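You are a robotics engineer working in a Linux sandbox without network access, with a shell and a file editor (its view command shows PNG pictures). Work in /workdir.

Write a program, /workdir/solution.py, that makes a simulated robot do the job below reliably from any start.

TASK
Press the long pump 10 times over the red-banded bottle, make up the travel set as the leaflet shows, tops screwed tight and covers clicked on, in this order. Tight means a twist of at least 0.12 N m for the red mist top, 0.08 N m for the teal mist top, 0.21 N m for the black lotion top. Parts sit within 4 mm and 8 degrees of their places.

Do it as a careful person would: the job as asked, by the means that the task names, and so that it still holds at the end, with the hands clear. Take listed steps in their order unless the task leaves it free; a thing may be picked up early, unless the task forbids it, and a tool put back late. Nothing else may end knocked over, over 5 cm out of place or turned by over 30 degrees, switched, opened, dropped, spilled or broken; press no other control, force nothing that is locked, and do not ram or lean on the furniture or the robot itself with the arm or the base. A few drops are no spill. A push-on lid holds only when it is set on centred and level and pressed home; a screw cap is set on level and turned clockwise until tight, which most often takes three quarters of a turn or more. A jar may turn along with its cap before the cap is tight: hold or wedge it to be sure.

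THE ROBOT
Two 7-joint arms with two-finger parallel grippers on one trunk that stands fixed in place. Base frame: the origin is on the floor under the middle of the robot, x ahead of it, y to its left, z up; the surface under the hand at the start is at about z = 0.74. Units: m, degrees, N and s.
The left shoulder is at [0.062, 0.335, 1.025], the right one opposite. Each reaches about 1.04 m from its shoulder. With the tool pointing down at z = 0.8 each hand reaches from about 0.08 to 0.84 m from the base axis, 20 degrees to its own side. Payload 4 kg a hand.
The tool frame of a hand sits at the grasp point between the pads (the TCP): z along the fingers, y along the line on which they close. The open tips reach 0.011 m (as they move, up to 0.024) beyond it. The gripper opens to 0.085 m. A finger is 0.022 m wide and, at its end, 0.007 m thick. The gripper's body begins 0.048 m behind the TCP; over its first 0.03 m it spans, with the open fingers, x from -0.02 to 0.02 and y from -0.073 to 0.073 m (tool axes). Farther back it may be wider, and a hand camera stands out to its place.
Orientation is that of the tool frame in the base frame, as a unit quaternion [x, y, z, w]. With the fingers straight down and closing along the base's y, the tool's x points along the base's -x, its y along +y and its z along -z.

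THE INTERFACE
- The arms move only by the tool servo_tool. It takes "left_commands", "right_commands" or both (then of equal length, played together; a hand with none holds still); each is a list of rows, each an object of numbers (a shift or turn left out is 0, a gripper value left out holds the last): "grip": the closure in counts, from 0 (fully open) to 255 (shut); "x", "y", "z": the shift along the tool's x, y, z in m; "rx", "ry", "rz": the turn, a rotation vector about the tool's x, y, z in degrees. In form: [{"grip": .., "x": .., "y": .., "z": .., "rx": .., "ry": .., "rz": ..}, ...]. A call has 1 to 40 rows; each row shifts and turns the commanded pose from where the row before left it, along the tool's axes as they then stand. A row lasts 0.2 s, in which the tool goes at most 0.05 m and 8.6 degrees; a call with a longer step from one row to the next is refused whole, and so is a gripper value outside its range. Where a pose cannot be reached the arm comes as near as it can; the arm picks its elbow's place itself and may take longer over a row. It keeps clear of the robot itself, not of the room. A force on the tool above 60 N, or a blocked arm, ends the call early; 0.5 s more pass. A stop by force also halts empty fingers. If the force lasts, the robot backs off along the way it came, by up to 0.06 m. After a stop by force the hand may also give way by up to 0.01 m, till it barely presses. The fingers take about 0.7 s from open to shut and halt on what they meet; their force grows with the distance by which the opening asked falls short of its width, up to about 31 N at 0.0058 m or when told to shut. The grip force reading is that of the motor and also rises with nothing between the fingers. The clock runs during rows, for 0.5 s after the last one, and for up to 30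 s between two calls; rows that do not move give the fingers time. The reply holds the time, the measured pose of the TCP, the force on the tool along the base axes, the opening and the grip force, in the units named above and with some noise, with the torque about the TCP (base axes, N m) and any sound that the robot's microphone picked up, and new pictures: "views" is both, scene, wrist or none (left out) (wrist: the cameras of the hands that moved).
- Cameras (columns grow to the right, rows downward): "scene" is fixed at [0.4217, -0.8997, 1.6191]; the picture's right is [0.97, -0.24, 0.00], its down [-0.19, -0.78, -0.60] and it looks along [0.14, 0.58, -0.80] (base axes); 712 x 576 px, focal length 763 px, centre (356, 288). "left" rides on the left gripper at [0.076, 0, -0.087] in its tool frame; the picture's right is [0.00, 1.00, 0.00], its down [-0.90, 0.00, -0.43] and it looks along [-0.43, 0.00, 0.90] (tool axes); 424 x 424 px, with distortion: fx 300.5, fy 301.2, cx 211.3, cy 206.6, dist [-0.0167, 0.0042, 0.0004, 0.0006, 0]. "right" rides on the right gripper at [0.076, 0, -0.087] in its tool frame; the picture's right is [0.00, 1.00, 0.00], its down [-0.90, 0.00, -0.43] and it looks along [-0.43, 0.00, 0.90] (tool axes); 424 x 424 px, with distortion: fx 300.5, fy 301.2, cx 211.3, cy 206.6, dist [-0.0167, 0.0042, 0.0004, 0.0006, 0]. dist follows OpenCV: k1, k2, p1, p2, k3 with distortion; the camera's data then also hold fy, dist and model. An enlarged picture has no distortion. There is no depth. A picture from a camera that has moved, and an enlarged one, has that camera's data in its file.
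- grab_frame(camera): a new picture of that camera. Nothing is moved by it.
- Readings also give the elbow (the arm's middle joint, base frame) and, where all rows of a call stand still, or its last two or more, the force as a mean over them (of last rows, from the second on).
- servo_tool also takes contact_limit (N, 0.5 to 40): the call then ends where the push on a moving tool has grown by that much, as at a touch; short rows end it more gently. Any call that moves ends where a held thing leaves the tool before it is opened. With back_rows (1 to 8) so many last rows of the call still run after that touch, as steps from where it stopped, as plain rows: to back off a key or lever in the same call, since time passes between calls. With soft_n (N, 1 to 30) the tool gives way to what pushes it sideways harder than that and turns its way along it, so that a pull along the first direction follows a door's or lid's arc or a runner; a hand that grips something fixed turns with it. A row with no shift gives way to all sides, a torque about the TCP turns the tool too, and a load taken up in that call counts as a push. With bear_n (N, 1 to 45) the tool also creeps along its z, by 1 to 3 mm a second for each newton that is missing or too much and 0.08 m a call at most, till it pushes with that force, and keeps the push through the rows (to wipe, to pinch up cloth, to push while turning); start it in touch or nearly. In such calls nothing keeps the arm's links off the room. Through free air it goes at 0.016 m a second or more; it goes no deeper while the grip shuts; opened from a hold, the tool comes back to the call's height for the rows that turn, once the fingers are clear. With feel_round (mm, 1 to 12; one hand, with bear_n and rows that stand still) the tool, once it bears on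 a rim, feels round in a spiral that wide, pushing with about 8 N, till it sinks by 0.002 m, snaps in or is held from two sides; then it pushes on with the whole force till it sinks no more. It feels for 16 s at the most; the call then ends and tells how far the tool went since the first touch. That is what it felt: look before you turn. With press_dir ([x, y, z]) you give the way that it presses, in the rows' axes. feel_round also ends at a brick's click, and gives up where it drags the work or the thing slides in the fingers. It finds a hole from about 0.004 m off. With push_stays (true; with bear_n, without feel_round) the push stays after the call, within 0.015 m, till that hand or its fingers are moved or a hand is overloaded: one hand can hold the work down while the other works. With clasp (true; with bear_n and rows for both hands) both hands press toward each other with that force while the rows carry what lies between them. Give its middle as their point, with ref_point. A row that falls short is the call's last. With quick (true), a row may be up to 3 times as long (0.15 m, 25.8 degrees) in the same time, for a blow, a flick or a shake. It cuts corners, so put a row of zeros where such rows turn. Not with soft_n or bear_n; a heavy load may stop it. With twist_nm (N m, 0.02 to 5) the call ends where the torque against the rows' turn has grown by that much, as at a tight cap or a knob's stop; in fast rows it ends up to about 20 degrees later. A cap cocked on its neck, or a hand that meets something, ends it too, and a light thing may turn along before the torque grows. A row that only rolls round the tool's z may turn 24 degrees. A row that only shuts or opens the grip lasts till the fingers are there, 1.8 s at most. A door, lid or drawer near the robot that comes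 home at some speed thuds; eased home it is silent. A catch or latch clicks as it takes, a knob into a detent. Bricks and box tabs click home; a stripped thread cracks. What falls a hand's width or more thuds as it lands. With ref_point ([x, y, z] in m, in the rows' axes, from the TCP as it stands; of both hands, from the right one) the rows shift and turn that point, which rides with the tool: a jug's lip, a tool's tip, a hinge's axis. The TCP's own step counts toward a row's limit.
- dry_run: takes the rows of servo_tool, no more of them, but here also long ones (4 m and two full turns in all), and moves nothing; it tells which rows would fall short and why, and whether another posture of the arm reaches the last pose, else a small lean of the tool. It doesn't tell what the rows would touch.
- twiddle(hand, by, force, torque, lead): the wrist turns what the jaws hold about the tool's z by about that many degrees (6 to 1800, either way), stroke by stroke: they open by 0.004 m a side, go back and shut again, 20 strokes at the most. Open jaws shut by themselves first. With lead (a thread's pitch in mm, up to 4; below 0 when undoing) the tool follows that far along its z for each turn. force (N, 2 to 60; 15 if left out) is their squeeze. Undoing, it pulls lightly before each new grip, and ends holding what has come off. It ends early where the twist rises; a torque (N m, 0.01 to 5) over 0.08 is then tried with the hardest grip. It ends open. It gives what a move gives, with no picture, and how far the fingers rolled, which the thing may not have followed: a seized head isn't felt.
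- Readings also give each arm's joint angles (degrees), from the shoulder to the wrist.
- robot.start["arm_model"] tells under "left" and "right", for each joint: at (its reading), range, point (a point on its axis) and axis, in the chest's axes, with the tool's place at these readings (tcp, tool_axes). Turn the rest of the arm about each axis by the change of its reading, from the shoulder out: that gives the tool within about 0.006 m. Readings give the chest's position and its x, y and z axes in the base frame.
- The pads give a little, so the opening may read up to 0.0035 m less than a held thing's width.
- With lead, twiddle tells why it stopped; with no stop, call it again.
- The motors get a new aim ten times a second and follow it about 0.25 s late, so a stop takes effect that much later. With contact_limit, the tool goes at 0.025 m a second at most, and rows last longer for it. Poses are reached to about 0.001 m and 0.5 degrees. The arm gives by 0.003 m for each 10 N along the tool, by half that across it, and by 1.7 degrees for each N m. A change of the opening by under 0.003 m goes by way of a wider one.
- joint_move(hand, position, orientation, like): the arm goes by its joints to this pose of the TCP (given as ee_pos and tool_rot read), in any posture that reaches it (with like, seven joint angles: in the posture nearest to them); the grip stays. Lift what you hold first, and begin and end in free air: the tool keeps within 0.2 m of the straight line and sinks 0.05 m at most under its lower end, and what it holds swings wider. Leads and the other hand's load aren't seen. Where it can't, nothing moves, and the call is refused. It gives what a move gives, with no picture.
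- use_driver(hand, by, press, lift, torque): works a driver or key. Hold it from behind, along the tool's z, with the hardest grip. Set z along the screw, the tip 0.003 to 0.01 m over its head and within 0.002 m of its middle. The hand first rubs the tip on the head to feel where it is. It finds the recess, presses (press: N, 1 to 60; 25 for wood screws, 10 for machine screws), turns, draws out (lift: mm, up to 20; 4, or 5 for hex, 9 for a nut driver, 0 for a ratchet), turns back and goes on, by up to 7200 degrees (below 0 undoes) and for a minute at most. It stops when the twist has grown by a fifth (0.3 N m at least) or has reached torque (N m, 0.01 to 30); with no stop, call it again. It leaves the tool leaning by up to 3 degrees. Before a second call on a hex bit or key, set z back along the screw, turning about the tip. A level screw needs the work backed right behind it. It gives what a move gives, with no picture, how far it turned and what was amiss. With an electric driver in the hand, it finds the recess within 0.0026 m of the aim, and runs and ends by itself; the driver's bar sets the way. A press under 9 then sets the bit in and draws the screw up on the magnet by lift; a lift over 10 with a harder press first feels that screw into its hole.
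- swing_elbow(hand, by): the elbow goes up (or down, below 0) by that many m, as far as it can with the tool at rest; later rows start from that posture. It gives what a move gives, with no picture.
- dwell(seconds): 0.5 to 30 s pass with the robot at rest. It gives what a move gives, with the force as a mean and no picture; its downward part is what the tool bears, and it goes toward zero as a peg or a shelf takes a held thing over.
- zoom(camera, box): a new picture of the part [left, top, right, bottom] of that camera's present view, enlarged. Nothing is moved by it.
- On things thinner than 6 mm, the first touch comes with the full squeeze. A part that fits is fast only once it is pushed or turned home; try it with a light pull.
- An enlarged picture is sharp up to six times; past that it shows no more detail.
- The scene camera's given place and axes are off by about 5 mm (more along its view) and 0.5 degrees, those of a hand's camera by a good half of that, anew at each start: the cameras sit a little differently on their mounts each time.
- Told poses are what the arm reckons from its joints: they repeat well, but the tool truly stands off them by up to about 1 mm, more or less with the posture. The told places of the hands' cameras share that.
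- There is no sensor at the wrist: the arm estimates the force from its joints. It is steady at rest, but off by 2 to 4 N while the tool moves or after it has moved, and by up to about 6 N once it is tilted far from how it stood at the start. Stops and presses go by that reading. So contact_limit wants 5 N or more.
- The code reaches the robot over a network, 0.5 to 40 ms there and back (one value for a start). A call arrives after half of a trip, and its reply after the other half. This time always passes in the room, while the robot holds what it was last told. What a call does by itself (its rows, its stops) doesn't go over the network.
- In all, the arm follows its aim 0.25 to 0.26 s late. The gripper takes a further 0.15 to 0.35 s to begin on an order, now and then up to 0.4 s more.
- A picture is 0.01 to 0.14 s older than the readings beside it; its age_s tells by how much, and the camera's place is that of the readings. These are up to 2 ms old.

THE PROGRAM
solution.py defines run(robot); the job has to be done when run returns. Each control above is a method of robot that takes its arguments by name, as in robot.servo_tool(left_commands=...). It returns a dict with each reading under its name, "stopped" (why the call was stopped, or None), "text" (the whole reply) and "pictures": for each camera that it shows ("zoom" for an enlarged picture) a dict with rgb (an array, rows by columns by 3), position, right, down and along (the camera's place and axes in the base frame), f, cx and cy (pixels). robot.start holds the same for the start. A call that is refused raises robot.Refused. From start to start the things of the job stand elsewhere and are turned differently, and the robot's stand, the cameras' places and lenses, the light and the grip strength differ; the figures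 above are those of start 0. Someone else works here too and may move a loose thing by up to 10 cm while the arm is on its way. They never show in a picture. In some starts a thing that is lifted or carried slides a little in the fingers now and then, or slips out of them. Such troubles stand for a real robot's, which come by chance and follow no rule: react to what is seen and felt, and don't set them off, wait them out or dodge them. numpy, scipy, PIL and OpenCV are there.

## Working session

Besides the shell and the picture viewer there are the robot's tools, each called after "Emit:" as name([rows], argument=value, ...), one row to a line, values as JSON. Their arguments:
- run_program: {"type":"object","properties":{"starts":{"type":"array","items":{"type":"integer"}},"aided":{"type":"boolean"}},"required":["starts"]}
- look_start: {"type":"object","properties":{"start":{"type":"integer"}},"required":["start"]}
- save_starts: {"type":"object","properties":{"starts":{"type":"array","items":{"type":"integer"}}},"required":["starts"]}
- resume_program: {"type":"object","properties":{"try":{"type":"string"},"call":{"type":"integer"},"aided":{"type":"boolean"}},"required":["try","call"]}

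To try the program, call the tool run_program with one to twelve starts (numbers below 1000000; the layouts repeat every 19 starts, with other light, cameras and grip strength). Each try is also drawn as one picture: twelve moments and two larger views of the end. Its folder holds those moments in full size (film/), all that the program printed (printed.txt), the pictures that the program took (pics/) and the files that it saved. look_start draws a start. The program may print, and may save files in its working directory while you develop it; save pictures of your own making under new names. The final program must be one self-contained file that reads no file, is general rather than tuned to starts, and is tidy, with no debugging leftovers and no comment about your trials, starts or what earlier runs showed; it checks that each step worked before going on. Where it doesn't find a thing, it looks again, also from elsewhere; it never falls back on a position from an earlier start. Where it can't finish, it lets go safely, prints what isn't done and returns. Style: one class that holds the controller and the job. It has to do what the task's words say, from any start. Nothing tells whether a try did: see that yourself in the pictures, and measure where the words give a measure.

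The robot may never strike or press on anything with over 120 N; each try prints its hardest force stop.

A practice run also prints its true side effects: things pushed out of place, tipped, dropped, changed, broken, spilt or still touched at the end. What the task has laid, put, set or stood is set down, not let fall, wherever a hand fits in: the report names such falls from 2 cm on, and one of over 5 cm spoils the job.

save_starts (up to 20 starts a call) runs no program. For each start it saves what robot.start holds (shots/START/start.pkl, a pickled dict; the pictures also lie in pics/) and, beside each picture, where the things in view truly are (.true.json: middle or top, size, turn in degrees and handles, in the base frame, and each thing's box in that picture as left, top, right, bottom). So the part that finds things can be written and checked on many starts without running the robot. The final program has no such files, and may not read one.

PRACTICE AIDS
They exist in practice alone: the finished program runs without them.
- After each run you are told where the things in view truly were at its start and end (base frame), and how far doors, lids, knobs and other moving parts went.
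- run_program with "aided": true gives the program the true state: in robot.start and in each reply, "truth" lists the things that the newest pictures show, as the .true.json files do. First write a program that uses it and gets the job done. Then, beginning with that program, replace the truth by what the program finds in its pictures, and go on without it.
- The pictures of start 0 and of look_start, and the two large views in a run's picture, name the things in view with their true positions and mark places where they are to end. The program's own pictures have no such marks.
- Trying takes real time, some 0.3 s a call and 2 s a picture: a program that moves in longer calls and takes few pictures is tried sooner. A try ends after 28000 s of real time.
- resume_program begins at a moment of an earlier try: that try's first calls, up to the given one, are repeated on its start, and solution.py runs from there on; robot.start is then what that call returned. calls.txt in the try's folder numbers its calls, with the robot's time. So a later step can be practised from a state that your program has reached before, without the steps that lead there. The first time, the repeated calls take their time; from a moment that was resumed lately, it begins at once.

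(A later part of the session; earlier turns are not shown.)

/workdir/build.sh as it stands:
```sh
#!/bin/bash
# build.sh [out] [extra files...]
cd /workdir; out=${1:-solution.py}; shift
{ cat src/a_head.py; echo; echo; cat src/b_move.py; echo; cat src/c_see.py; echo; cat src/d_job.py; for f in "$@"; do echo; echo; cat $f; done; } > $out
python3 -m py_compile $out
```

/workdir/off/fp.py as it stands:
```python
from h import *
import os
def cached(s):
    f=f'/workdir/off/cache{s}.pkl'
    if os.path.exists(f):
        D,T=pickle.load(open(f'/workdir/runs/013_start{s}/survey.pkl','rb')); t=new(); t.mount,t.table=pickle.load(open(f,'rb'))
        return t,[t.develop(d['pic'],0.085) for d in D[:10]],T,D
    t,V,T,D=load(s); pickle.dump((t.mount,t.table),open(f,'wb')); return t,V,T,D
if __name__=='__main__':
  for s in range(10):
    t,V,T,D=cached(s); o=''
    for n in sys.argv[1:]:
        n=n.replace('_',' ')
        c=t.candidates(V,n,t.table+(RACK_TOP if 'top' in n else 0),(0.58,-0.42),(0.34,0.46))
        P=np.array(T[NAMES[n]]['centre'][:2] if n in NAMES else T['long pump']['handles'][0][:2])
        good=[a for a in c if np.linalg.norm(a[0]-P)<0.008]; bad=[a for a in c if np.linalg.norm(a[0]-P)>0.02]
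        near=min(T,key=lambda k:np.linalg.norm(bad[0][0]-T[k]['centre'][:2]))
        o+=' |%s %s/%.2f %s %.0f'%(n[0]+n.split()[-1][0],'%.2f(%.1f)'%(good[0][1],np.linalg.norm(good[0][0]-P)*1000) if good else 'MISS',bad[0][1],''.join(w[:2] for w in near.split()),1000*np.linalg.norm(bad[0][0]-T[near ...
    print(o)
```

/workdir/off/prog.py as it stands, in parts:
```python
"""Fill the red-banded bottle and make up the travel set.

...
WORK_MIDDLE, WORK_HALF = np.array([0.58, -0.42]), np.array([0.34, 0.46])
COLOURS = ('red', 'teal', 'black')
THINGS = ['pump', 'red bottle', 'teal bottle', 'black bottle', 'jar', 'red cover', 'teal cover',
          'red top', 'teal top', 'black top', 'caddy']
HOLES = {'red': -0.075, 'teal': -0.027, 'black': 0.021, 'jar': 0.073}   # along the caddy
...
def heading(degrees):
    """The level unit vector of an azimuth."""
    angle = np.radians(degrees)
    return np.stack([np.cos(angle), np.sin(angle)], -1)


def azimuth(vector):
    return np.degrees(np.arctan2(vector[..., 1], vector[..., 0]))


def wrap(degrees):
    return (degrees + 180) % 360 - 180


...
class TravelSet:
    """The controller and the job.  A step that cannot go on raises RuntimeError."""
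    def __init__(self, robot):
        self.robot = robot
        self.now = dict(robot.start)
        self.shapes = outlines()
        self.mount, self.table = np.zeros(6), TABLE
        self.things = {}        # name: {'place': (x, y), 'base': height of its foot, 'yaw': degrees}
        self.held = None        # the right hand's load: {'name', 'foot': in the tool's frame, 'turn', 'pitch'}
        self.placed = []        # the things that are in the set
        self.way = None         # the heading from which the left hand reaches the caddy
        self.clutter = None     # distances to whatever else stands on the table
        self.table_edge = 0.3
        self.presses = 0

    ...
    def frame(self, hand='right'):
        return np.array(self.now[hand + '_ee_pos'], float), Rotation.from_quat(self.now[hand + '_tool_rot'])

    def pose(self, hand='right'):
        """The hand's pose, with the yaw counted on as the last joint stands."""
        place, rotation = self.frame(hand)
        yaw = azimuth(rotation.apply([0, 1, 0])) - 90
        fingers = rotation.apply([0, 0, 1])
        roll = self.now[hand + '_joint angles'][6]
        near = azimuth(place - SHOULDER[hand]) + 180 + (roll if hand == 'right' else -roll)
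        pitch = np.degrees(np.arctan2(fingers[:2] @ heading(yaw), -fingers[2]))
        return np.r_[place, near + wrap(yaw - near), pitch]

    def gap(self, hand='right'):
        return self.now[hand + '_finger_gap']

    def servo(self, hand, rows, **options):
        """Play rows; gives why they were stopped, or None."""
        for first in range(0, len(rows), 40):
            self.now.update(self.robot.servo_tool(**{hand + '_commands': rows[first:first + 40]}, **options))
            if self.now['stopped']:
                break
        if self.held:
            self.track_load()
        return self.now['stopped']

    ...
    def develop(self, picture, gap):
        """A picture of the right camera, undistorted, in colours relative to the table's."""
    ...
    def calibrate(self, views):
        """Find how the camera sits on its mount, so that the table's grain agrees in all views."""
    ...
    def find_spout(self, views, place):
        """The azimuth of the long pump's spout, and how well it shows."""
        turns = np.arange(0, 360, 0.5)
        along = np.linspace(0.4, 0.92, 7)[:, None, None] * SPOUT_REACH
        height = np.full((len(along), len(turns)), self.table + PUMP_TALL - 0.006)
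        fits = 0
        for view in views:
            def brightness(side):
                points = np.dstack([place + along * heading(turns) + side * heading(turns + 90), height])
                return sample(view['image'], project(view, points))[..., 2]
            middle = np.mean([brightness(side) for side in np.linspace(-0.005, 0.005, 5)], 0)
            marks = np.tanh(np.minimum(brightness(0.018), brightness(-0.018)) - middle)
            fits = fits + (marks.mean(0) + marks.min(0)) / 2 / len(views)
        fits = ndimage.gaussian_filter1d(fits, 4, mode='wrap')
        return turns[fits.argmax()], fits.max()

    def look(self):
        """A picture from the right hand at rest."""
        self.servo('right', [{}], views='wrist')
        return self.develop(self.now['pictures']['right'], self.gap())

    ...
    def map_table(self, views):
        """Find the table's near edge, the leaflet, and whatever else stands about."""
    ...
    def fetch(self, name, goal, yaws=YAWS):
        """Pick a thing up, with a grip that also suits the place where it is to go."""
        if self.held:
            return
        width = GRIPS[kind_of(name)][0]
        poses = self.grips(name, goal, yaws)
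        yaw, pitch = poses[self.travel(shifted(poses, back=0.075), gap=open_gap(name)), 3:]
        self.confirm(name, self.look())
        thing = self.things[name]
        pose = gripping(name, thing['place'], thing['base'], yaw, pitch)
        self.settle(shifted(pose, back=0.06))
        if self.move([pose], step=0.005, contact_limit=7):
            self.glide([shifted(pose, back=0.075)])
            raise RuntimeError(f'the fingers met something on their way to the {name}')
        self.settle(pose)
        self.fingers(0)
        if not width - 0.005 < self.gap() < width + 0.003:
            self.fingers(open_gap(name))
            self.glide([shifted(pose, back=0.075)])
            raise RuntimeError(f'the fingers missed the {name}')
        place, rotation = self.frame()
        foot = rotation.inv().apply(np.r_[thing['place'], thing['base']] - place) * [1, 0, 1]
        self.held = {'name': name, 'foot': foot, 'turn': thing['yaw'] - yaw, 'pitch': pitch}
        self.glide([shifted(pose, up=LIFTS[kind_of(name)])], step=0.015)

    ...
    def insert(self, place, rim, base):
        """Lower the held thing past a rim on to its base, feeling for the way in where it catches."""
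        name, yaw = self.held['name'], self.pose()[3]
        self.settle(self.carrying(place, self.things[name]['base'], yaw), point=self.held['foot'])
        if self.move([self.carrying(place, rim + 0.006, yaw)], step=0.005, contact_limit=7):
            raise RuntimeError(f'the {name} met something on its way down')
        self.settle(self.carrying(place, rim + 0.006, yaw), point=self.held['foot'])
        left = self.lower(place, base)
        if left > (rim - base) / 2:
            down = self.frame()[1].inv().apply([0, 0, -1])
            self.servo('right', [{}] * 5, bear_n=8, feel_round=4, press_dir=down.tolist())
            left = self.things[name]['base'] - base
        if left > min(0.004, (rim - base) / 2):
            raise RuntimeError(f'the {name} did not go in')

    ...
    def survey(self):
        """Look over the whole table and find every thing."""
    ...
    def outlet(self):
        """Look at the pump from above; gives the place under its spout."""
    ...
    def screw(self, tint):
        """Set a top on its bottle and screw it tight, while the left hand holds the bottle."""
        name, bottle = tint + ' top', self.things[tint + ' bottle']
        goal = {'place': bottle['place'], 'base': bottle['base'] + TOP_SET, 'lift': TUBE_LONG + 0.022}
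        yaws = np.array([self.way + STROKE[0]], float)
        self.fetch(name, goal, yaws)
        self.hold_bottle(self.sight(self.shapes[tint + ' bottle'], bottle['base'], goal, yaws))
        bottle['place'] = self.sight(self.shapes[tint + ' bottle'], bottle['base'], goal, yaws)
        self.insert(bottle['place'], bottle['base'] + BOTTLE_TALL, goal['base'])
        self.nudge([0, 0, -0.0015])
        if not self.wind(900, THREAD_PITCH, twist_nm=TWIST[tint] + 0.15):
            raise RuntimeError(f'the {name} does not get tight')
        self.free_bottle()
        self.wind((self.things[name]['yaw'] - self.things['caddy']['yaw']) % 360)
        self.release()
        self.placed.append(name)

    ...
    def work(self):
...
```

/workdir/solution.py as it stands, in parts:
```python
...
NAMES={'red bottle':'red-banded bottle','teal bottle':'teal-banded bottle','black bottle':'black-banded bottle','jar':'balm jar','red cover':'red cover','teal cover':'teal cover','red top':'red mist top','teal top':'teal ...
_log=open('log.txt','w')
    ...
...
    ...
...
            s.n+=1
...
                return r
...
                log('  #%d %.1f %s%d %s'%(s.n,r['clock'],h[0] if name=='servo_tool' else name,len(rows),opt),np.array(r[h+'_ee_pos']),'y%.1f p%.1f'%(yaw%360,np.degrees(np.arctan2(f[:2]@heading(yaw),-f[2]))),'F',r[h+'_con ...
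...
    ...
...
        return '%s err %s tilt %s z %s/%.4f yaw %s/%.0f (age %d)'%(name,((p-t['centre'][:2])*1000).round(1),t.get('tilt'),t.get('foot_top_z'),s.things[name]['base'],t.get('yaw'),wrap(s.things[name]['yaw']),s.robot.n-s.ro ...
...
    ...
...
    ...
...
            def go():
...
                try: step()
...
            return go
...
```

```bash
cd /workdir && cat > dev/harness.py <<'E'
# ======================= development harness =======================
import builtins, pickle, time, traceback, base64, zlib
np.set_printoptions(precision=4, suppress=True, linewidth=220)
NAMES={'red bottle':'red-banded bottle','teal bottle':'teal-banded bottle','black bottle':'black-banded bottle','jar':'balm jar','red cover':'red cover','teal cover':'teal cover','red top':'red mist top','teal top':'teal mist top','black top':'black lotion top','caddy':'bamboo caddy','pump':'round sanitiser bottle','rack':'drying stand','leaflet':'travel set leaflet'}
_log=open('log.txt','w')
def log(*a): builtins.print(*a,file=_log,flush=True)
def print(*a):
    builtins.print(*a); log('!!!',*a)
def extra(r): return [l for l in r['text'].split('\n') if l and not l.startswith(('left_','right_','chest','clock','right joints','left joints'))]
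class Proxy:
    def __init__(s,robot,n=0):
        s.r=robot; s.start=robot.start; s.Refused=robot.Refused; s.n=n; s.T={}; s.seen={}; s.job=None; s.take(robot.start)
    def take(s,r):
        for t in r.get('truth') or []:
            old=s.T.get(t['name']); s.T[t['name']]=t; s.seen[t['name']]=s.n
            if old and (np.linalg.norm(np.subtract(old['centre'],t['centre']))>0.004 or abs(old.get('tilt',0)-t.get('tilt',0))>3):
                log('      ~',t['name'],old['centre'],'->',t['centre'],'yaw',t.get('yaw'),'tilt',t.get('tilt'))
    def __getattr__(s,name):
        def call(**kw):
            s.n+=1
            try: r=getattr(s.r,name)(**kw)
            except s.Refused as e:
                log('  #%d %s REFUSED %s'%(s.n,name,str(e)[:200])); raise
            if name=='dry_run':
                if 'short' in r['text']: log('  #%d dry'%s.n,r['text'][:230].replace('\n',' '))
                return r
            h=kw.get('hand') or ('left' if 'left_commands' in kw else 'right')
            if h+'_ee_pos' in r:
                rows=kw.get(h+'_commands') or []
                R=Rotation.from_quat(r[h+'_tool_rot']); yaw=azimuth(R.apply([0,1,0]))-90; f=R.apply([0,0,1])
                opt=' '.join('%s=%s'%(k[:5],v) for k,v in kw.items() if k in('contact_limit','twist_nm','bear_n','feel_round','views'))
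                log('  #%d %.1f %s%d %s'%(s.n,r['clock'],h[0] if name=='servo_tool' else name,len(rows),opt),np.array(r[h+'_ee_pos']),'y%.1f p%.1f'%(yaw%360,np.degrees(np.arctan2(f[:2]@heading(yaw),-f[2]))),'F',r[h+'_contact_force'],'Tz',r[h+'_ft_torque'][2],'g',r[h+'_finger_gap'],'j',np.round(r[h+'_joint angles']).astype(int).tolist(),(r['stopped'] or '')[:90],' '.join(e[:160] for e in extra(r) if not e.startswith('stopped')) if r['stopped'] or 'heard' in r['text'] or 'feel_round' in kw else '')
            s.take(r); return r
        return call
def foot_of(t):
    c=np.array(t['centre']); return c
STATE=('mount','table','things','held','placed','way','clutter','table_edge','presses')
class Dev(TravelSet):
    def __init__(s,robot):
        super().__init__(robot); s.views=[]; s.depth=0; s.title=''
    def state(s): return {k:getattr(s,k) for k in s.__dict__ if k not in('robot','now','shapes','views','depth','title')}
    def look(s):
        v=super().look()
        s.views.append(dict(n=s.robot.n,title=s.title,pic=s.now['pictures']['right'],gap=s.gap(),pose=s.pose(),frame=s.frame(),held=pickle.loads(pickle.dumps(s.held)),things=pickle.loads(pickle.dumps(s.things)),truth={k:t for k,t in s.robot.T.items() if s.robot.seen[k]==s.robot.n},mount=s.mount,table=s.table,placed=list(s.placed)))
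        return v
    def err(s,name,place=None):
        t=s.robot.T.get(NAMES.get(name))
        if not t or name not in s.things: return ''
        p=s.things[name]['place'] if place is None else place
        return '%s err %s tilt %s z %s/%.4f yaw %s/%.0f (age %d)'%(name,((p-t['centre'][:2])*1000).round(1),t.get('tilt'),t.get('foot_top_z'),s.things[name]['base'],t.get('yaw'),wrap(s.things[name]['yaw']),s.robot.n-s.robot.seen[t['name']])
    def spot(s,name,views,centre,half):
        s.fits=[]; ok=super().spot(name,views,centre,half); log('    spot',ok,'fit %.2f'%max(s.fits or [0]),s.err(name) or name); return ok
    def sharpen(s,*a):
        r=super().sharpen(*a); s.fits=getattr(s,'fits',[])+[r[1]]; return r
    def inspect_load(s,view):
        n=s.held['name']; log('    load before',s.err(n)); s.fits=[]; super().inspect_load(view); log('    load after ',s.err(n),'fit',np.round(s.fits,2),'foot',s.held['foot'])
    def sight(s,shape,base,goal,*a):
        p=super().sight(shape,base,goal,*a); log('    sight shift',((p-goal['place'])*1000).round(1),'fit %.2f'%s.fits[-1],p); return p
    def find_spout(s,views,place):
        r=super().find_spout(views,place); t=s.robot.T.get('long pump')
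        log('    spout',r,azimuth(np.subtract(t['centre'],t['handles'][0])) if t else ''); return r
    def work_spot(s):
        r=super().work_spot(); log('    work spot',r); return r
    def save(s):
        pickle.dump(s.views,open('views.pkl','wb'))
    def steps(s):
        def wrapped(i,title,step):
            def go():
                s.title=title; t0=time.process_time()
                log('== %d %s  call %d clock %.1f'%(i,title,s.robot.n,s.now['clock']))
                if not hasattr(s,'mark%d'%i):
                    setattr(s,'mark%d'%i,1); pickle.dump((s.robot.n,{k:v for k,v in s.state().items() if not k.startswith('mark')}),open('state%02d.pkl'%i,'wb'))
                try: step()
                finally: log('   cpu %.1f'%(time.process_time()-t0)); s.save()
            return go
        return [(t,wrapped(i,t,f)) for i,(t,f) in enumerate(super().steps())][FIRST:LAST]
FIRST,LAST,RESUME=0,99,None
def begin(robot):
    n,state=pickle.loads(zlib.decompress(base64.b64decode(RESUME))) if RESUME else (0,{})
    job=Dev(Proxy(robot,n)); job.__dict__.update(state); return job
def run(robot):
    job=begin(robot)
    try: job.work()
    except Exception: log(traceback.format_exc()); raise
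    finally: job.save()
E
cat > dev/x1.py <<'E'
def run(robot):
    job=begin(robot)
    try:
        job.steps()[0][1]()
        for n in ('rack','leaflet'): log(job.err(n), job.things.get(n))
        log('edge',job.table_edge)
        job.title='pump'; job.outlet()
        pickle.dump((job.state(),job.robot.T,job.pose(),job.now['right_joint angles']),open('after.pkl','wb'))
    except Exception: log(traceback.format_exc())
    finally: job.save()
E
./build.sh solution.py dev/harness.py dev/x1.py
cat > off/h.py <<'E'
import pickle,time,sys,subprocess,glob,os
subprocess.run(['/workdir/build.sh','off/prog.py'])
exec(open('/workdir/off/prog.py').read())
np.set_printoptions(precision=4,suppress=True,linewidth=200)
sys.path.insert(0,'/workdir')
class _R: start={}
def new(): return TravelSet(_R())
NAMES={'red bottle':'red-banded bottle','teal bottle':'teal-banded bottle','black bottle':'black-banded bottle','jar':'balm jar','red cover':'red cover','teal cover':'teal cover','red top':'red mist top','teal top':'teal mist top','black top':'black lotion top','caddy':'bamboo caddy','pump':'round sanitiser bottle'}
def load(s,n=10):
    D,T=pickle.load(open(f'/workdir/runs/013_start{s}/survey.pkl','rb')); t=new()
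    V=[t.develop(d['pic'],0.085) for d in D[:n]]; return t,t.calibrate(V),T,D
E
cd /workdir && PYTHONPATH=$PYTHONPATH:off python3 - <<'E'
from fp import *
for s in (0,7):
    t,V,T,D=cached(s); t0=time.time()
    for n in THINGS:
        ok=t.spot(n,V,WORK_MIDDLE,WORK_HALF); print(n,ok,((t.things[n]['place']-T[NAMES[n]]['centre'][:2])*1000).round(1) if ok else '','%.1f'%(time.time()-t0))
    t.map_table(V); print(t.table_edge,t.things['leaflet'],t.things['rack'],time.time()-t0)
E
```

```text
pump True [-1.  -0.7] 0.8
red bottle True [-1.4 -2. ] 2.3
teal bottle True [-1.3 -1.8] 3.8
black bottle True [-0.9 -1.5] 5.2
jar True [-0.  -1.3] 6.5
red cover True [-1.5 -3. ] 7.4
teal cover True [-1.8 -3.9] 8.3
red top True [-1.2 -2.5] 9.3
teal top True [-1.6 -2.1] 10.4
black top True [-2.3 -3.5] 11.3
caddy True [-0.9 -1.8] 19.3
0.2675 {'place': array([ 0.845, -0.415]), 'base': np.float64(0.7406261816388315), 'yaw': 4} {'place': array([ 0.7486, -0.1997]), 'base': np.float64(0.7406261816388315), 'yaw': np.float64(174.94203527227126)} 19.655368089675903
pump True [-0.2 -0.8] 0.7
red bottle True [-0.1 -0.9] 2.2
teal bottle True [-0.7 -1.2] 3.6
black bottle True [-0.3 -0.6] 5.1
jar True [ 0.7 -1.7] 6.2
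red cover True [-1.  -1.6] 7.2
teal cover True [-1.3 -2.2] 8.1
red top True [ 0.3 -0.2] 9.0
teal top True [-0.3 -1.2] 10.1
black top True [-1.2 -1.2] 10.8
caddy True [-0.1 -2. ] 19.0
0.2675 {'place': array([ 0.855, -0.435]), 'base': np.float64(0.7403609641058799), 'yaw': 2} {'place': array([ 0.7219, -0.3085]), 'base': np.float64(0.7403609641058799), 'yaw': np.float64(175.0919671367962)} 19.48924422264099
```

Emit:
run_program(starts=[10,11,12,13,14,15,16,17,18], aided=true)

```text
start 10: the program ran to its end; ended at 107 s after 50 calls; force stops 0; side effects: none; picture: runs/014_start10/film.png
truly, at the start (base frame, m): long pump middle [0.743, -0.581, 0.94], slid to -0.0 (shut 0.0, open 0.02); red-banded bottle middle [0.753, -0.369, 0.785], turned -172.0 degrees; bamboo caddy middle [0.612, -0.376, 0.755], turned -84.0 degrees; teal-banded bottle middle [0.502, -0.37, 0.785], turned -124.0 degrees; black-banded bottle middle [0.702, -0.393, 0.785], turned -94.0 degrees; balm jar middle [0.509, -0.455, 0.762], turned -21.0 degrees; red mist top middle [0.701, -0.135, 0.794], turned -174.0 degrees; red cover middle [0.582, -0.147, 0.754], turned 6.0 degrees; teal mist top middle [0.706, -0.183, 0.794], turned -174.0 degrees; teal cover middle [0.595, -0.08, 0.754], turned 6.0 degrees; black lotion top middle [0.697, -0.087, 0.793], turned -174.0 degrees
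truly, at the end (base frame, m): long pump middle [0.743, -0.581, 0.94], slid to -0.0 (shut 0.0, open 0.02); red-banded bottle middle [0.753, -0.369, 0.785], turned -172.0 degrees; bamboo caddy middle [0.612, -0.376, 0.755], turned -84.0 degrees; teal-banded bottle middle [0.502, -0.37, 0.785], turned -124.0 degrees; black-banded bottle middle [0.702, -0.393, 0.785], turned -94.0 degrees; balm jar middle [0.509, -0.455, 0.762], turned -21.0 degrees; red mist top middle [0.701, -0.135, 0.794], turned -174.0 degrees; red cover middle [0.582, -0.147, 0.754], turned 6.0 degrees; teal mist top middle [0.706, -0.183, 0.794], turned -174.0 degrees; teal cover middle [0.595, -0.08, 0.754], turned 6.0 degrees; black lotion top middle [0.697, -0.087, 0.793], turned -174.0 degrees; long-spouted pump top middle [0.752, -0.592, 0.829], turned -141.0 degrees; round sanitiser bottle middle [0.752, -0.592, 0.819], turned -141.0 degrees
truly, parts that move: long pump slides from 0 (shut) to 20 (open) mm: -0 at the start, -0 to -0 on the way, -0 at the end; teal mist button slides from 0 (shut) to 5 (open) mm: -0 at the start, -0 to -0 on the way, -0 at the end; red mist button slides from 0 (shut) to 5 (open) mm: -0 at the start, -0 to -0 on the way, -0 at the end; black lotion pump slides from 0 (shut) to 6 (open) mm: -0 at the start, -0 to -0 on the way, -0 at the end

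start 11: the program ran to its end; ended at 68 s after 28 calls; force stops 0; side effects: none; picture: runs/014_start11/film.png
truly, at the start (base frame, m): long pump middle [0.751, -0.557, 0.94], slid to -0.0 (shut 0.0, open 0.02); red-banded bottle middle [0.613, -0.443, 0.785], turned 20.0 degrees; bamboo caddy middle [0.452, -0.343, 0.755], turned 160.0 degrees; teal-banded bottle middle [0.535, -0.582, 0.785], turned 11.0 degrees; black-banded bottle middle [0.789, -0.373, 0.785], turned 62.0 degrees; balm jar middle [0.512, -0.113, 0.762], turned 0.0 degrees; red mist top middle [0.721, -0.197, 0.794], turned 177.0 degrees; red cover middle [0.601, -0.19, 0.754], turned -3.0 degrees; teal mist top middle [0.718, -0.244, 0.794], turned 177.0 degrees; teal cover middle [0.625, -0.126, 0.754], turned -3.0 degrees; black lotion top middle [0.724, -0.149, 0.793], turned 177.0 degrees; black lotion pump middle [0.718, -0.148, 0.851], slid to -0.0 (shut 0.0, open 0.006); blue arcade button middle [0.57, -0.025, 0.754], turned 0.0 degrees; red mist button middle [0.721, -0.197, 0.851], slid to -0.0 (shut 0.0, open 0.005); red arcade button middle [0.57, 0.035, 0.754], turned 0.0 degrees; yellow arcade button middle [0.63, -0.025, 0.754], turned 0.0 degrees
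truly, at the end (base frame, m): long pump middle [0.751, -0.557, 0.94], slid to -0.0 (shut 0.0, open 0.02); red-banded bottle middle [0.613, -0.443, 0.785], turned 20.0 degrees; bamboo caddy middle [0.452, -0.343, 0.755], turned 160.0 degrees; teal-banded bottle middle [0.535, -0.582, 0.785], turned 11.0 degrees; black-banded bottle middle [0.789, -0.373, 0.785], turned 62.0 degrees; balm jar middle [0.512, -0.113, 0.762], turned 0.0 degrees; red mist top middle [0.721, -0.197, 0.794], turned 177.0 degrees; red cover middle [0.601, -0.19, 0.754], turned -3.0 degrees; teal mist top middle [0.718, -0.244, 0.794], turned 177.0 degrees; teal cover middle [0.625, -0.126, 0.754], turned -3.0 degrees; black lotion top middle [0.724, -0.149, 0.793], turned 177.0 degrees; long-spouted pump top middle [0.751, -0.571, 0.829], turned 179.0 degrees; round sanitiser bottle middle [0.751, -0.571, 0.819], turned 179.0 degrees; black lotion pump middle [0.718, -0.148, 0.851], slid to -0.0 (shut 0.0, open 0.006); blue arcade button middle [0.57, -0.025, 0.754], turned 0.0 degrees; red mist button middle [0.721, -0.197, 0.851], slid to -0.0 (shut 0.0, open 0.005)
truly, parts that move: long pump slides from 0 (shut) to 20 (open) mm: -0 at the start, -0 to -0 on the way, -0 at the end; black lotion pump slides from 0 (shut) to 6 (open) mm: -0 at the start, -0 to -0 on the way, -0 at the end; red mist button slides from 0 (shut) to 5 (open) mm: -0 at the start, -0 to -0 on the way, -0 at the end; teal mist button slides from 0 (shut) to 5 (open) mm: -0 at the start, -0 to -0 on the way, -0 at the end

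start 12: the program ran to its end; ended at 65 s after 28 calls; force stops 0; side effects: none; picture: runs/014_start12/film.png
truly, at the start (base frame, m): long pump middle [0.689, -0.576, 0.94], slid to -0.0 (shut 0.0, open 0.02); red-banded bottle middle [0.442, -0.252, 0.785], turned 25.0 degrees; bamboo caddy middle [0.514, -0.576, 0.755], turned -177.0 degrees; teal-banded bottle middle [0.645, -0.479, 0.785], turned -132.0 degrees; black-banded bottle middle [0.389, -0.424, 0.785], turned 120.0 degrees; balm jar middle [0.505, -0.35, 0.762], turned 136.0 degrees; red mist top middle [0.63, -0.237, 0.794], turned 175.0 degrees; red cover middle [0.51, -0.226, 0.754], turned -5.0 degrees; teal mist top middle [0.625, -0.284, 0.794], turned 175.0 degrees; teal cover middle [0.536, -0.163, 0.754], turned -5.0 degrees; black lotion top middle [0.634, -0.189, 0.793], turned 175.0 degrees; teal mist button middle [0.625, -0.284, 0.851], slid to -0.0 (shut 0.0, open 0.005); long-spouted pump top middle [0.693, -0.589, 0.829], turned -163.0 degrees; red mist button middle [0.63, -0.237, 0.851], slid to -0.0 (shut 0.0, open 0.005); black lotion pump middle [0.629, -0.188, 0.851], slid to -0.0 (shut 0.0, open 0.006); red arcade button middle [0.52, -0.015, 0.754], turned 0.0 degrees
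truly, at the end (base frame, m): long pump middle [0.689, -0.576, 0.94], slid to -0.0 (shut 0.0, open 0.02); red-banded bottle middle [0.442, -0.252, 0.785], turned 25.0 degrees; bamboo caddy middle [0.514, -0.576, 0.755], turned -177.0 degrees; teal-banded bottle middle [0.645, -0.479, 0.785], turned -132.0 degrees; black-banded bottle middle [0.389, -0.424, 0.785], turned 120.0 degrees; balm jar middle [0.505, -0.35, 0.762], turned 136.0 degrees; red mist top middle [0.63, -0.237, 0.794], turned 175.0 degrees; red cover middle [0.51, -0.226, 0.754], turned -5.0 degrees; teal mist top middle [0.625, -0.284, 0.794], turned 175.0 degrees; teal cover middle [0.536, -0.163, 0.754], turned -5.0 degrees; black lotion top middle [0.634, -0.189, 0.793], turned 175.0 degrees; long-spouted pump top middle [0.693, -0.589, 0.829], turned -163.0 degrees; round sanitiser bottle middle [0.693, -0.589, 0.819], turned -163.0 degrees; teal mist button middle [0.625, -0.284, 0.851], slid to -0.0 (shut 0.0, open 0.005); black lotion pump middle [0.629, -0.188, 0.851], slid to -0.0 (shut 0.0, open 0.006); travel set leaflet middle [0.881, -0.389, 0.873], turned -85.0 degrees
truly, parts that move: long pump slides from 0 (shut) to 20 (open) mm: -0 at the start, -0 to -0 on the way, -0 at the end; teal mist button slides from 0 (shut) to 5 (open) mm: -0 at the start, -0 to -0 on the way, -0 at the end; red mist button slides from 0 (shut) to 5 (open) mm: -0 at the start, -0 to -0 on the way, -0 at the end; black lotion pump slides from 0 (shut) to 6 (open) mm: -0 at the start, -0 to -0 on the way, -0 at the end

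start 13: the program ran to its end; ended at 66 s after 28 calls; force stops 0; side effects: none; picture: runs/014_start13/film.png
truly, at the start (base frame, m): long pump middle [0.633, -0.622, 0.94], slid to -0.0 (shut 0.0, open 0.02); red-banded bottle middle [0.555, -0.488, 0.785], turned -154.0 degrees; bamboo caddy middle [0.359, -0.437, 0.755], turned -48.0 degrees; teal-banded bottle middle [0.572, -0.313, 0.785], turned 136.0 degrees; black-banded bottle middle [0.629, -0.392, 0.785], turned 15.0 degrees; balm jar middle [0.622, -0.482, 0.762], turned 53.0 degrees; red mist top middle [0.644, -0.22, 0.794], turned -169.0 degrees; red cover middle [0.527, -0.243, 0.754], turned 11.0 degrees; teal mist top middle [0.654, -0.267, 0.794], turned -169.0 degrees; teal cover middle [0.534, -0.175, 0.754], turned 11.0 degrees; black lotion top middle [0.635, -0.173, 0.793], turned -169.0 degrees; black lotion pump middle [0.63, -0.174, 0.851], slid to -0.0 (shut 0.0, open 0.006); red arcade button middle [0.52, -0.015, 0.754], turned 0.0 degrees; blue arcade button middle [0.52, -0.075, 0.754], turned 0.0 degrees; red mist button middle [0.644, -0.22, 0.851], slid to -0.0 (shut 0.0, open 0.005); red arcade button middle [0.58, -0.015, 0.754], turned 0.0 degrees
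truly, at the end (base frame, m): long pump middle [0.633, -0.622, 0.94], slid to -0.0 (shut 0.0, open 0.02); red-banded bottle middle [0.555, -0.488, 0.785], turned -154.0 degrees; bamboo caddy middle [0.359, -0.437, 0.755], turned -48.0 degrees; teal-banded bottle middle [0.572, -0.313, 0.785], turned 136.0 degrees; black-banded bottle middle [0.629, -0.392, 0.785], turned 15.0 degrees; balm jar middle [0.622, -0.482, 0.762], turned 53.0 degrees; red mist top middle [0.644, -0.22, 0.794], turned -169.0 degrees; red cover middle [0.527, -0.243, 0.754], turned 11.0 degrees; teal mist top middle [0.654, -0.267, 0.794], turned -169.0 degrees; teal cover middle [0.534, -0.175, 0.754], turned 11.0 degrees; black lotion top middle [0.635, -0.173, 0.793], turned -169.0 degrees; long-spouted pump top middle [0.646, -0.628, 0.829], turned -114.0 degrees; round sanitiser bottle middle [0.646, -0.628, 0.819], turned -114.0 degrees; black lotion pump middle [0.63, -0.174, 0.851], slid to -0.0 (shut 0.0, open 0.006); red arcade button middle [0.52, -0.015, 0.754], turned 0.0 degrees; blue arcade button middle [0.52, -0.075, 0.754], turned 0.0 degrees
truly, parts that move: long pump slides from 0 (shut) to 20 (open) mm: -0 at the start, -0 to -0 on the way, -0 at the end; black lotion pump slides from 0 (shut) to 6 (open) mm: -0 at the start, -0 to -0 on the way, -0 at the end; red mist button slides from 0 (shut) to 5 (open) mm: -0 at the start, -0 to -0 on the way, -0 at the end; teal mist button slides from 0 (shut) to 5 (open) mm: -0 at the start, -0 to -0 on the way, -0 at the end

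start 14: the program ran to its end; ended at 63 s after 28 calls; force stops 0; side effects: none; picture: runs/014_start14/film.png
truly, at the start (base frame, m): long pump middle [0.687, -0.676, 0.94], slid to -0.0 (shut 0.0, open 0.02); red-banded bottle middle [0.491, -0.744, 0.785], turned 4.0 degrees; bamboo caddy middle [0.561, -0.411, 0.755], turned 99.0 degrees; teal-banded bottle middle [0.443, -0.477, 0.785], turned -77.0 degrees; black-banded bottle middle [0.611, -0.577, 0.785], turned -85.0 degrees; balm jar middle [0.424, -0.403, 0.762], turned 169.0 degrees; red mist top middle [0.665, -0.271, 0.794], turned 180.0 degrees; red cover middle [0.545, -0.27, 0.754], turned 0.0 degrees; teal mist top middle [0.665, -0.319, 0.794], turned 180.0 degrees; teal cover middle [0.566, -0.205, 0.754], turned 0.0 degrees; black lotion top middle [0.666, -0.223, 0.793], turned 180.0 degrees; red arcade button middle [0.52, -0.065, 0.754], turned 0.0 degrees; blue arcade button middle [0.52, -0.125, 0.754], turned 0.0 degrees; red arcade button middle [0.58, -0.065, 0.754], turned 0.0 degrees; black lotion pump middle [0.66, -0.223, 0.851], slid to -0.0 (shut 0.0, open 0.006); teal mist button middle [0.665, -0.319, 0.851], slid to -0.0 (shut 0.0, open 0.005)
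truly, at the end (base frame, m): long pump middle [0.687, -0.676, 0.94], slid to -0.0 (shut 0.0, open 0.02); red-banded bottle middle [0.491, -0.744, 0.785], turned 4.0 degrees; bamboo caddy middle [0.561, -0.411, 0.755], turned 99.0 degrees; teal-banded bottle middle [0.443, -0.477, 0.785], turned -77.0 degrees; black-banded bottle middle [0.611, -0.577, 0.785], turned -85.0 degrees; balm jar middle [0.424, -0.403, 0.762], turned 169.0 degrees; red mist top middle [0.665, -0.271, 0.794], turned 180.0 degrees; red cover middle [0.545, -0.27, 0.754], turned 0.0 degrees; teal mist top middle [0.665, -0.319, 0.794], turned 180.0 degrees; teal cover middle [0.566, -0.205, 0.754], turned 0.0 degrees; black lotion top middle [0.666, -0.223, 0.793], turned 180.0 degrees; long-spouted pump top middle [0.694, -0.688, 0.829], turned -152.0 degrees; round sanitiser bottle middle [0.694, -0.688, 0.819], turned -152.0 degrees; travel set leaflet middle [0.884, -0.491, 0.873], turned -94.0 degrees; red arcade button middle [0.52, -0.065, 0.754], turned 0.0 degrees; blue arcade button middle [0.52, -0.125, 0.754], turned 0.0 degrees
truly, parts that move: long pump slides from 0 (shut) to 20 (open) mm: -0 at the start, -0 to -0 on the way, -0 at the end; black lotion pump slides from 0 (shut) to 6 (open) mm: -0 at the start, -0 to -0 on the way, -0 at the end; teal mist button slides from 0 (shut) to 5 (open) mm: -0 at the start, -0 to -0 on the way, -0 at the end; red mist button slides from 0 (shut) to 5 (open) mm: -0 at the start, -0 to -0 on the way, -0 at the end

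start 15: the program ran to its end; ended at 66 s after 28 calls; force stops 0; side effects: none; picture: runs/014_start15/film.png
truly, at the start (base frame, m): long pump middle [0.741, -0.561, 0.94], slid to -0.0 (shut 0.0, open 0.02); red-banded bottle middle [0.673, -0.451, 0.785], turned 163.0 degrees; bamboo caddy middle [0.685, -0.357, 0.755], turned -168.0 degrees; teal-banded bottle middle [0.485, -0.525, 0.785], turned 63.0 degrees; black-banded bottle middle [0.491, -0.418, 0.785], turned -171.0 degrees; balm jar middle [0.439, -0.342, 0.762], turned -31.0 degrees; red mist top middle [0.629, -0.172, 0.794], turned -163.0 degrees; red cover middle [0.514, -0.208, 0.754], turned 17.0 degrees; teal mist top middle [0.643, -0.218, 0.794], turned -163.0 degrees; teal cover middle [0.514, -0.14, 0.754], turned 17.0 degrees; black lotion top middle [0.614, -0.126, 0.793], turned -163.0 degrees; black lotion pump middle [0.609, -0.128, 0.851], slid to -0.0 (shut 0.0, open 0.006); red mist button middle [0.629, -0.172, 0.851], slid to -0.0 (shut 0.0, open 0.005)
truly, at the end (base frame, m): long pump middle [0.741, -0.561, 0.94], slid to -0.0 (shut 0.0, open 0.02); red-banded bottle middle [0.673, -0.451, 0.785], turned 163.0 degrees; bamboo caddy middle [0.685, -0.357, 0.755], turned -168.0 degrees; teal-banded bottle middle [0.485, -0.525, 0.785], turned 63.0 degrees; black-banded bottle middle [0.491, -0.418, 0.785], turned -171.0 degrees; balm jar middle [0.439, -0.342, 0.762], turned -31.0 degrees; red mist top middle [0.629, -0.172, 0.794], turned -163.0 degrees; red cover middle [0.514, -0.208, 0.754], turned 17.0 degrees; teal mist top middle [0.643, -0.218, 0.794], turned -163.0 degrees; teal cover middle [0.514, -0.14, 0.754], turned 17.0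 degrees; black lotion top middle [0.614, -0.126, 0.793], turned -163.0 degrees; long-spouted pump top middle [0.75, -0.572, 0.829], turned -137.0 degrees; round sanitiser bottle middle [0.75, -0.572, 0.819], turned -137.0 degrees; black lotion pump middle [0.609, -0.128, 0.851], slid to -0.0 (shut 0.0, open 0.006); red mist button middle [0.629, -0.172, 0.851], slid to -0.0 (shut 0.0, open 0.005); teal mist button middle [0.643, -0.218, 0.851], slid to -0.0 (shut 0.0, open 0.005)
truly, parts that move: long pump slides from 0 (shut) to 20 (open) mm: -0 at the start, -0 to -0 on the way, -0 at the end; black lotion pump slides from 0 (shut) to 6 (open) mm: -0 at the start, -0 to -0 on the way, -0 at the end; red mist button slides from 0 (shut) to 5 (open) mm: -0 at the start, -0 to -0 on the way, -0 at the end; teal mist button slides from 0 (shut) to 5 (open) mm: -0 at the start, -0 to -0 on the way, -0 at the end

start 16: the program ran to its end; ended at 67 s after 28 calls; force stops 0; side effects: none; picture: runs/014_start16/film.png
truly, at the start (base frame, m): long pump middle [0.668, -0.506, 0.94], slid to -0.0 (shut 0.0, open 0.02); red-banded bottle middle [0.529, -0.569, 0.785], turned -90.0 degrees; bamboo caddy middle [0.48, -0.321, 0.755], turned -135.0 degrees; teal-banded bottle middle [0.643, -0.303, 0.785], turned -16.0 degrees; black-banded bottle middle [0.719, -0.399, 0.785], turned -169.0 degrees; balm jar middle [0.705, -0.309, 0.762], turned 162.0 degrees; red mist top middle [0.67, -0.165, 0.794], turned 180.0 degrees; red cover middle [0.55, -0.165, 0.754], turned 0.0 degrees; teal mist top middle [0.67, -0.213, 0.794], turned 180.0 degrees; teal cover middle [0.57, -0.1, 0.754], turned 0.0 degrees; black lotion top middle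 [0.67, -0.117, 0.793], turned 180.0 degrees
truly, at the end (base frame, m): long pump middle [0.668, -0.506, 0.94], slid to -0.0 (shut 0.0, open 0.02); red-banded bottle middle [0.529, -0.569, 0.785], turned -90.0 degrees; bamboo caddy middle [0.48, -0.321, 0.755], turned -135.0 degrees; teal-banded bottle middle [0.643, -0.303, 0.785], turned -16.0 degrees; black-banded bottle middle [0.719, -0.399, 0.785], turned -169.0 degrees; balm jar middle [0.705, -0.309, 0.762], turned 162.0 degrees; red mist top middle [0.67, -0.165, 0.794], turned 180.0 degrees; red cover middle [0.55, -0.165, 0.754], turned 0.0 degrees; teal mist top middle [0.67, -0.213, 0.794], turned 180.0 degrees; teal cover middle [0.57, -0.1, 0.754], turned 0.0 degrees; black lotion top middle [0.67, -0.117, 0.793], turned 180.0 degrees; long-spouted pump top middle [0.674, -0.519, 0.829], turned -154.0 degrees; round sanitiser bottle middle [0.674, -0.519, 0.819], turned -154.0 degrees; teal mist button middle [0.67, -0.213, 0.851], slid to -0.0 (shut 0.0, open 0.005); travel set leaflet middle [0.863, -0.302, 0.873], turned -90.0 degrees; red mist button middle [0.67, -0.165, 0.851], slid to -0.0 (shut 0.0, open 0.005)
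truly, parts that move: long pump slides from 0 (shut) to 20 (open) mm: -0 at the start, -0 to -0 on the way, -0 at the end; teal mist button slides from 0 (shut) to 5 (open) mm: -0 at the start, -0 to -0 on the way, -0 at the end; red mist button slides from 0 (shut) to 5 (open) mm: -0 at the start, -0 to -0 on the way, -0 at the end; black lotion pump slides from 0 (shut) to 6 (open) mm: -0 at the start, -0 to -0 on the way, -0 at the end

start 17: the program ran to its end; ended at 67 s after 28 calls; force stops 0; side effects: none; picture: runs/014_start17/film.png
truly, at the start (base frame, m): long pump middle [0.739, -0.553, 0.94], slid to -0.0 (shut 0.0, open 0.02); red-banded bottle middle [0.611, -0.562, 0.785], turned 39.0 degrees; bamboo caddy middle [0.528, -0.332, 0.755], turned -112.0 degrees; teal-banded bottle middle [0.741, -0.266, 0.785], turned 1.0 degrees; black-banded bottle middle [0.566, -0.506, 0.785], turned -8.0 degrees; balm jar middle [0.664, -0.397, 0.762], turned -79.0 degrees; red mist top middle [0.678, -0.146, 0.794], turned -179.0 degrees; red cover middle [0.558, -0.148, 0.754], turned 1.0 degrees; teal mist top middle [0.679, -0.194, 0.794], turned -179.0 degrees; teal cover middle [0.577, -0.082, 0.754], turned 1.0 degrees; black lotion top middle [0.677, -0.098, 0.793], turned -179.0 degrees; black lotion pump middle [0.672, -0.098, 0.851], slid to -0.0 (shut 0.0, open 0.006); red mist button middle [0.678, -0.146, 0.851], slid to -0.0 (shut 0.0, open 0.005); teal mist button middle [0.679, -0.194, 0.851], slid to -0.0 (shut 0.0, open 0.005); blue arcade button middle [0.52, -0.025, 0.754], turned 0.0 degrees; red arcade button middle [0.52, 0.035, 0.754], turned 0.0 degrees
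truly, at the end (base frame, m): long pump middle [0.739, -0.553, 0.94], slid to -0.0 (shut 0.0, open 0.02); red-banded bottle middle [0.611, -0.562, 0.785], turned 39.0 degrees; bamboo caddy middle [0.528, -0.332, 0.755], turned -112.0 degrees; teal-banded bottle middle [0.741, -0.266, 0.785], turned 1.0 degrees; black-banded bottle middle [0.566, -0.506, 0.785], turned -8.0 degrees; balm jar middle [0.664, -0.397, 0.762], turned -79.0 degrees; red mist top middle [0.678, -0.146, 0.794], turned -179.0 degrees; red cover middle [0.558, -0.148, 0.754], turned 1.0 degrees; teal mist top middle [0.679, -0.194, 0.794], turned -179.0 degrees; teal cover middle [0.577, -0.082, 0.754], turned 1.0 degrees; black lotion top middle [0.677, -0.098, 0.793], turned -179.0 degrees; long-spouted pump top middle [0.74, -0.567, 0.829], turned -177.0 degrees; round sanitiser bottle middle [0.74, -0.567, 0.819], turned -177.0 degrees; black lotion pump middle [0.672, -0.098, 0.851], slid to -0.0 (shut 0.0, open 0.006); red mist button middle [0.678, -0.146, 0.851], slid to -0.0 (shut 0.0, open 0.005); teal mist button middle [0.679, -0.194, 0.851], slid to -0.0 (shut 0.0, open 0.005)
truly, parts that move: long pump slides from 0 (shut) to 20 (open) mm: -0 at the start, -0 to -0 on the way, -0 at the end; black lotion pump slides from 0 (shut) to 6 (open) mm: -0 at the start, -0 to -0 on the way, -0 at the end; red mist button slides from 0 (shut) to 5 (open) mm: -0 at the start, -0 to -0 on the way, -0 at the end; teal mist button slides from 0 (shut) to 5 (open) mm: -0 at the start, -0 to -0 on the way, -0 at the end

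start 18: the program ran to its end; ended at 65 s after 28 calls; force stops 0; side effects: none; picture: runs/014_start18/film.png
truly, at the start (base frame, m): long pump middle [0.693, -0.6, 0.94], slid to -0.0 (shut 0.0, open 0.02); red-banded bottle middle [0.621, -0.376, 0.785], turned -172.0 degrees; bamboo caddy middle [0.532, -0.426, 0.755], turned 89.0 degrees; teal-banded bottle middle [0.535, -0.617, 0.785], turned -58.0 degrees; black-banded bottle middle [0.719, -0.341, 0.785], turned -117.0 degrees; balm jar middle [0.674, -0.499, 0.762], turned -61.0 degrees; red mist top middle [0.652, -0.2, 0.794], turned 178.0 degrees; red cover middle [0.532, -0.196, 0.754], turned -2.0 degrees; teal mist top middle [0.65, -0.248, 0.794], turned 178.0 degrees; teal cover middle [0.554, -0.132, 0.754], turned -2.0 degrees; black lotion top middle [0.654, -0.152, 0.793], turned 178.0 degrees; long-spouted pump top middle [0.703, -0.61, 0.829], turned -136.0 degrees; round sanitiser bottle middle [0.703, -0.61, 0.819], turned -136.0 degrees; teal mist button middle [0.65, -0.248, 0.851], slid to -0.0 (shut 0.0, open 0.005)
truly, at the end (base frame, m): long pump middle [0.693, -0.6, 0.94], slid to -0.0 (shut 0.0, open 0.02); red-banded bottle middle [0.621, -0.376, 0.785], turned -172.0 degrees; bamboo caddy middle [0.532, -0.426, 0.755], turned 89.0 degrees; teal-banded bottle middle [0.535, -0.617, 0.785], turned -58.0 degrees; black-banded bottle middle [0.719, -0.341, 0.785], turned -117.0 degrees; balm jar middle [0.674, -0.499, 0.762], turned -61.0 degrees; red mist top middle [0.652, -0.2, 0.794], turned 178.0 degrees; red cover middle [0.532, -0.196, 0.754], turned -2.0 degrees; teal mist top middle [0.65, -0.248, 0.794], turned 178.0 degrees; teal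 cover middle [0.554, -0.132, 0.754], turned -2.0 degrees; black lotion top middle [0.654, -0.152, 0.793], turned 178.0 degrees; long-spouted pump top middle [0.703, -0.61, 0.829], turned -136.0 degrees; round sanitiser bottle middle [0.703, -0.61, 0.819], turned -136.0 degrees; teal mist button middle [0.65, -0.248, 0.851], slid to -0.0 (shut 0.0, open 0.005)
truly, parts that move: long pump slides from 0 (shut) to 20 (open) mm: -0 at the start, -0 to -0 on the way, -0 at the end; teal mist button slides from 0 (shut) to 5 (open) mm: -0 at the start, -0 to -0 on the way, -0 at the end; red mist button slides from 0 (shut) to 5 (open) mm: -0 at the start, -0 to -0 on the way, -0 at the end; black lotion pump slides from 0 (shut) to 6 (open) mm: -0 at the start, -0 to -0 on the way, -0 at the end
```

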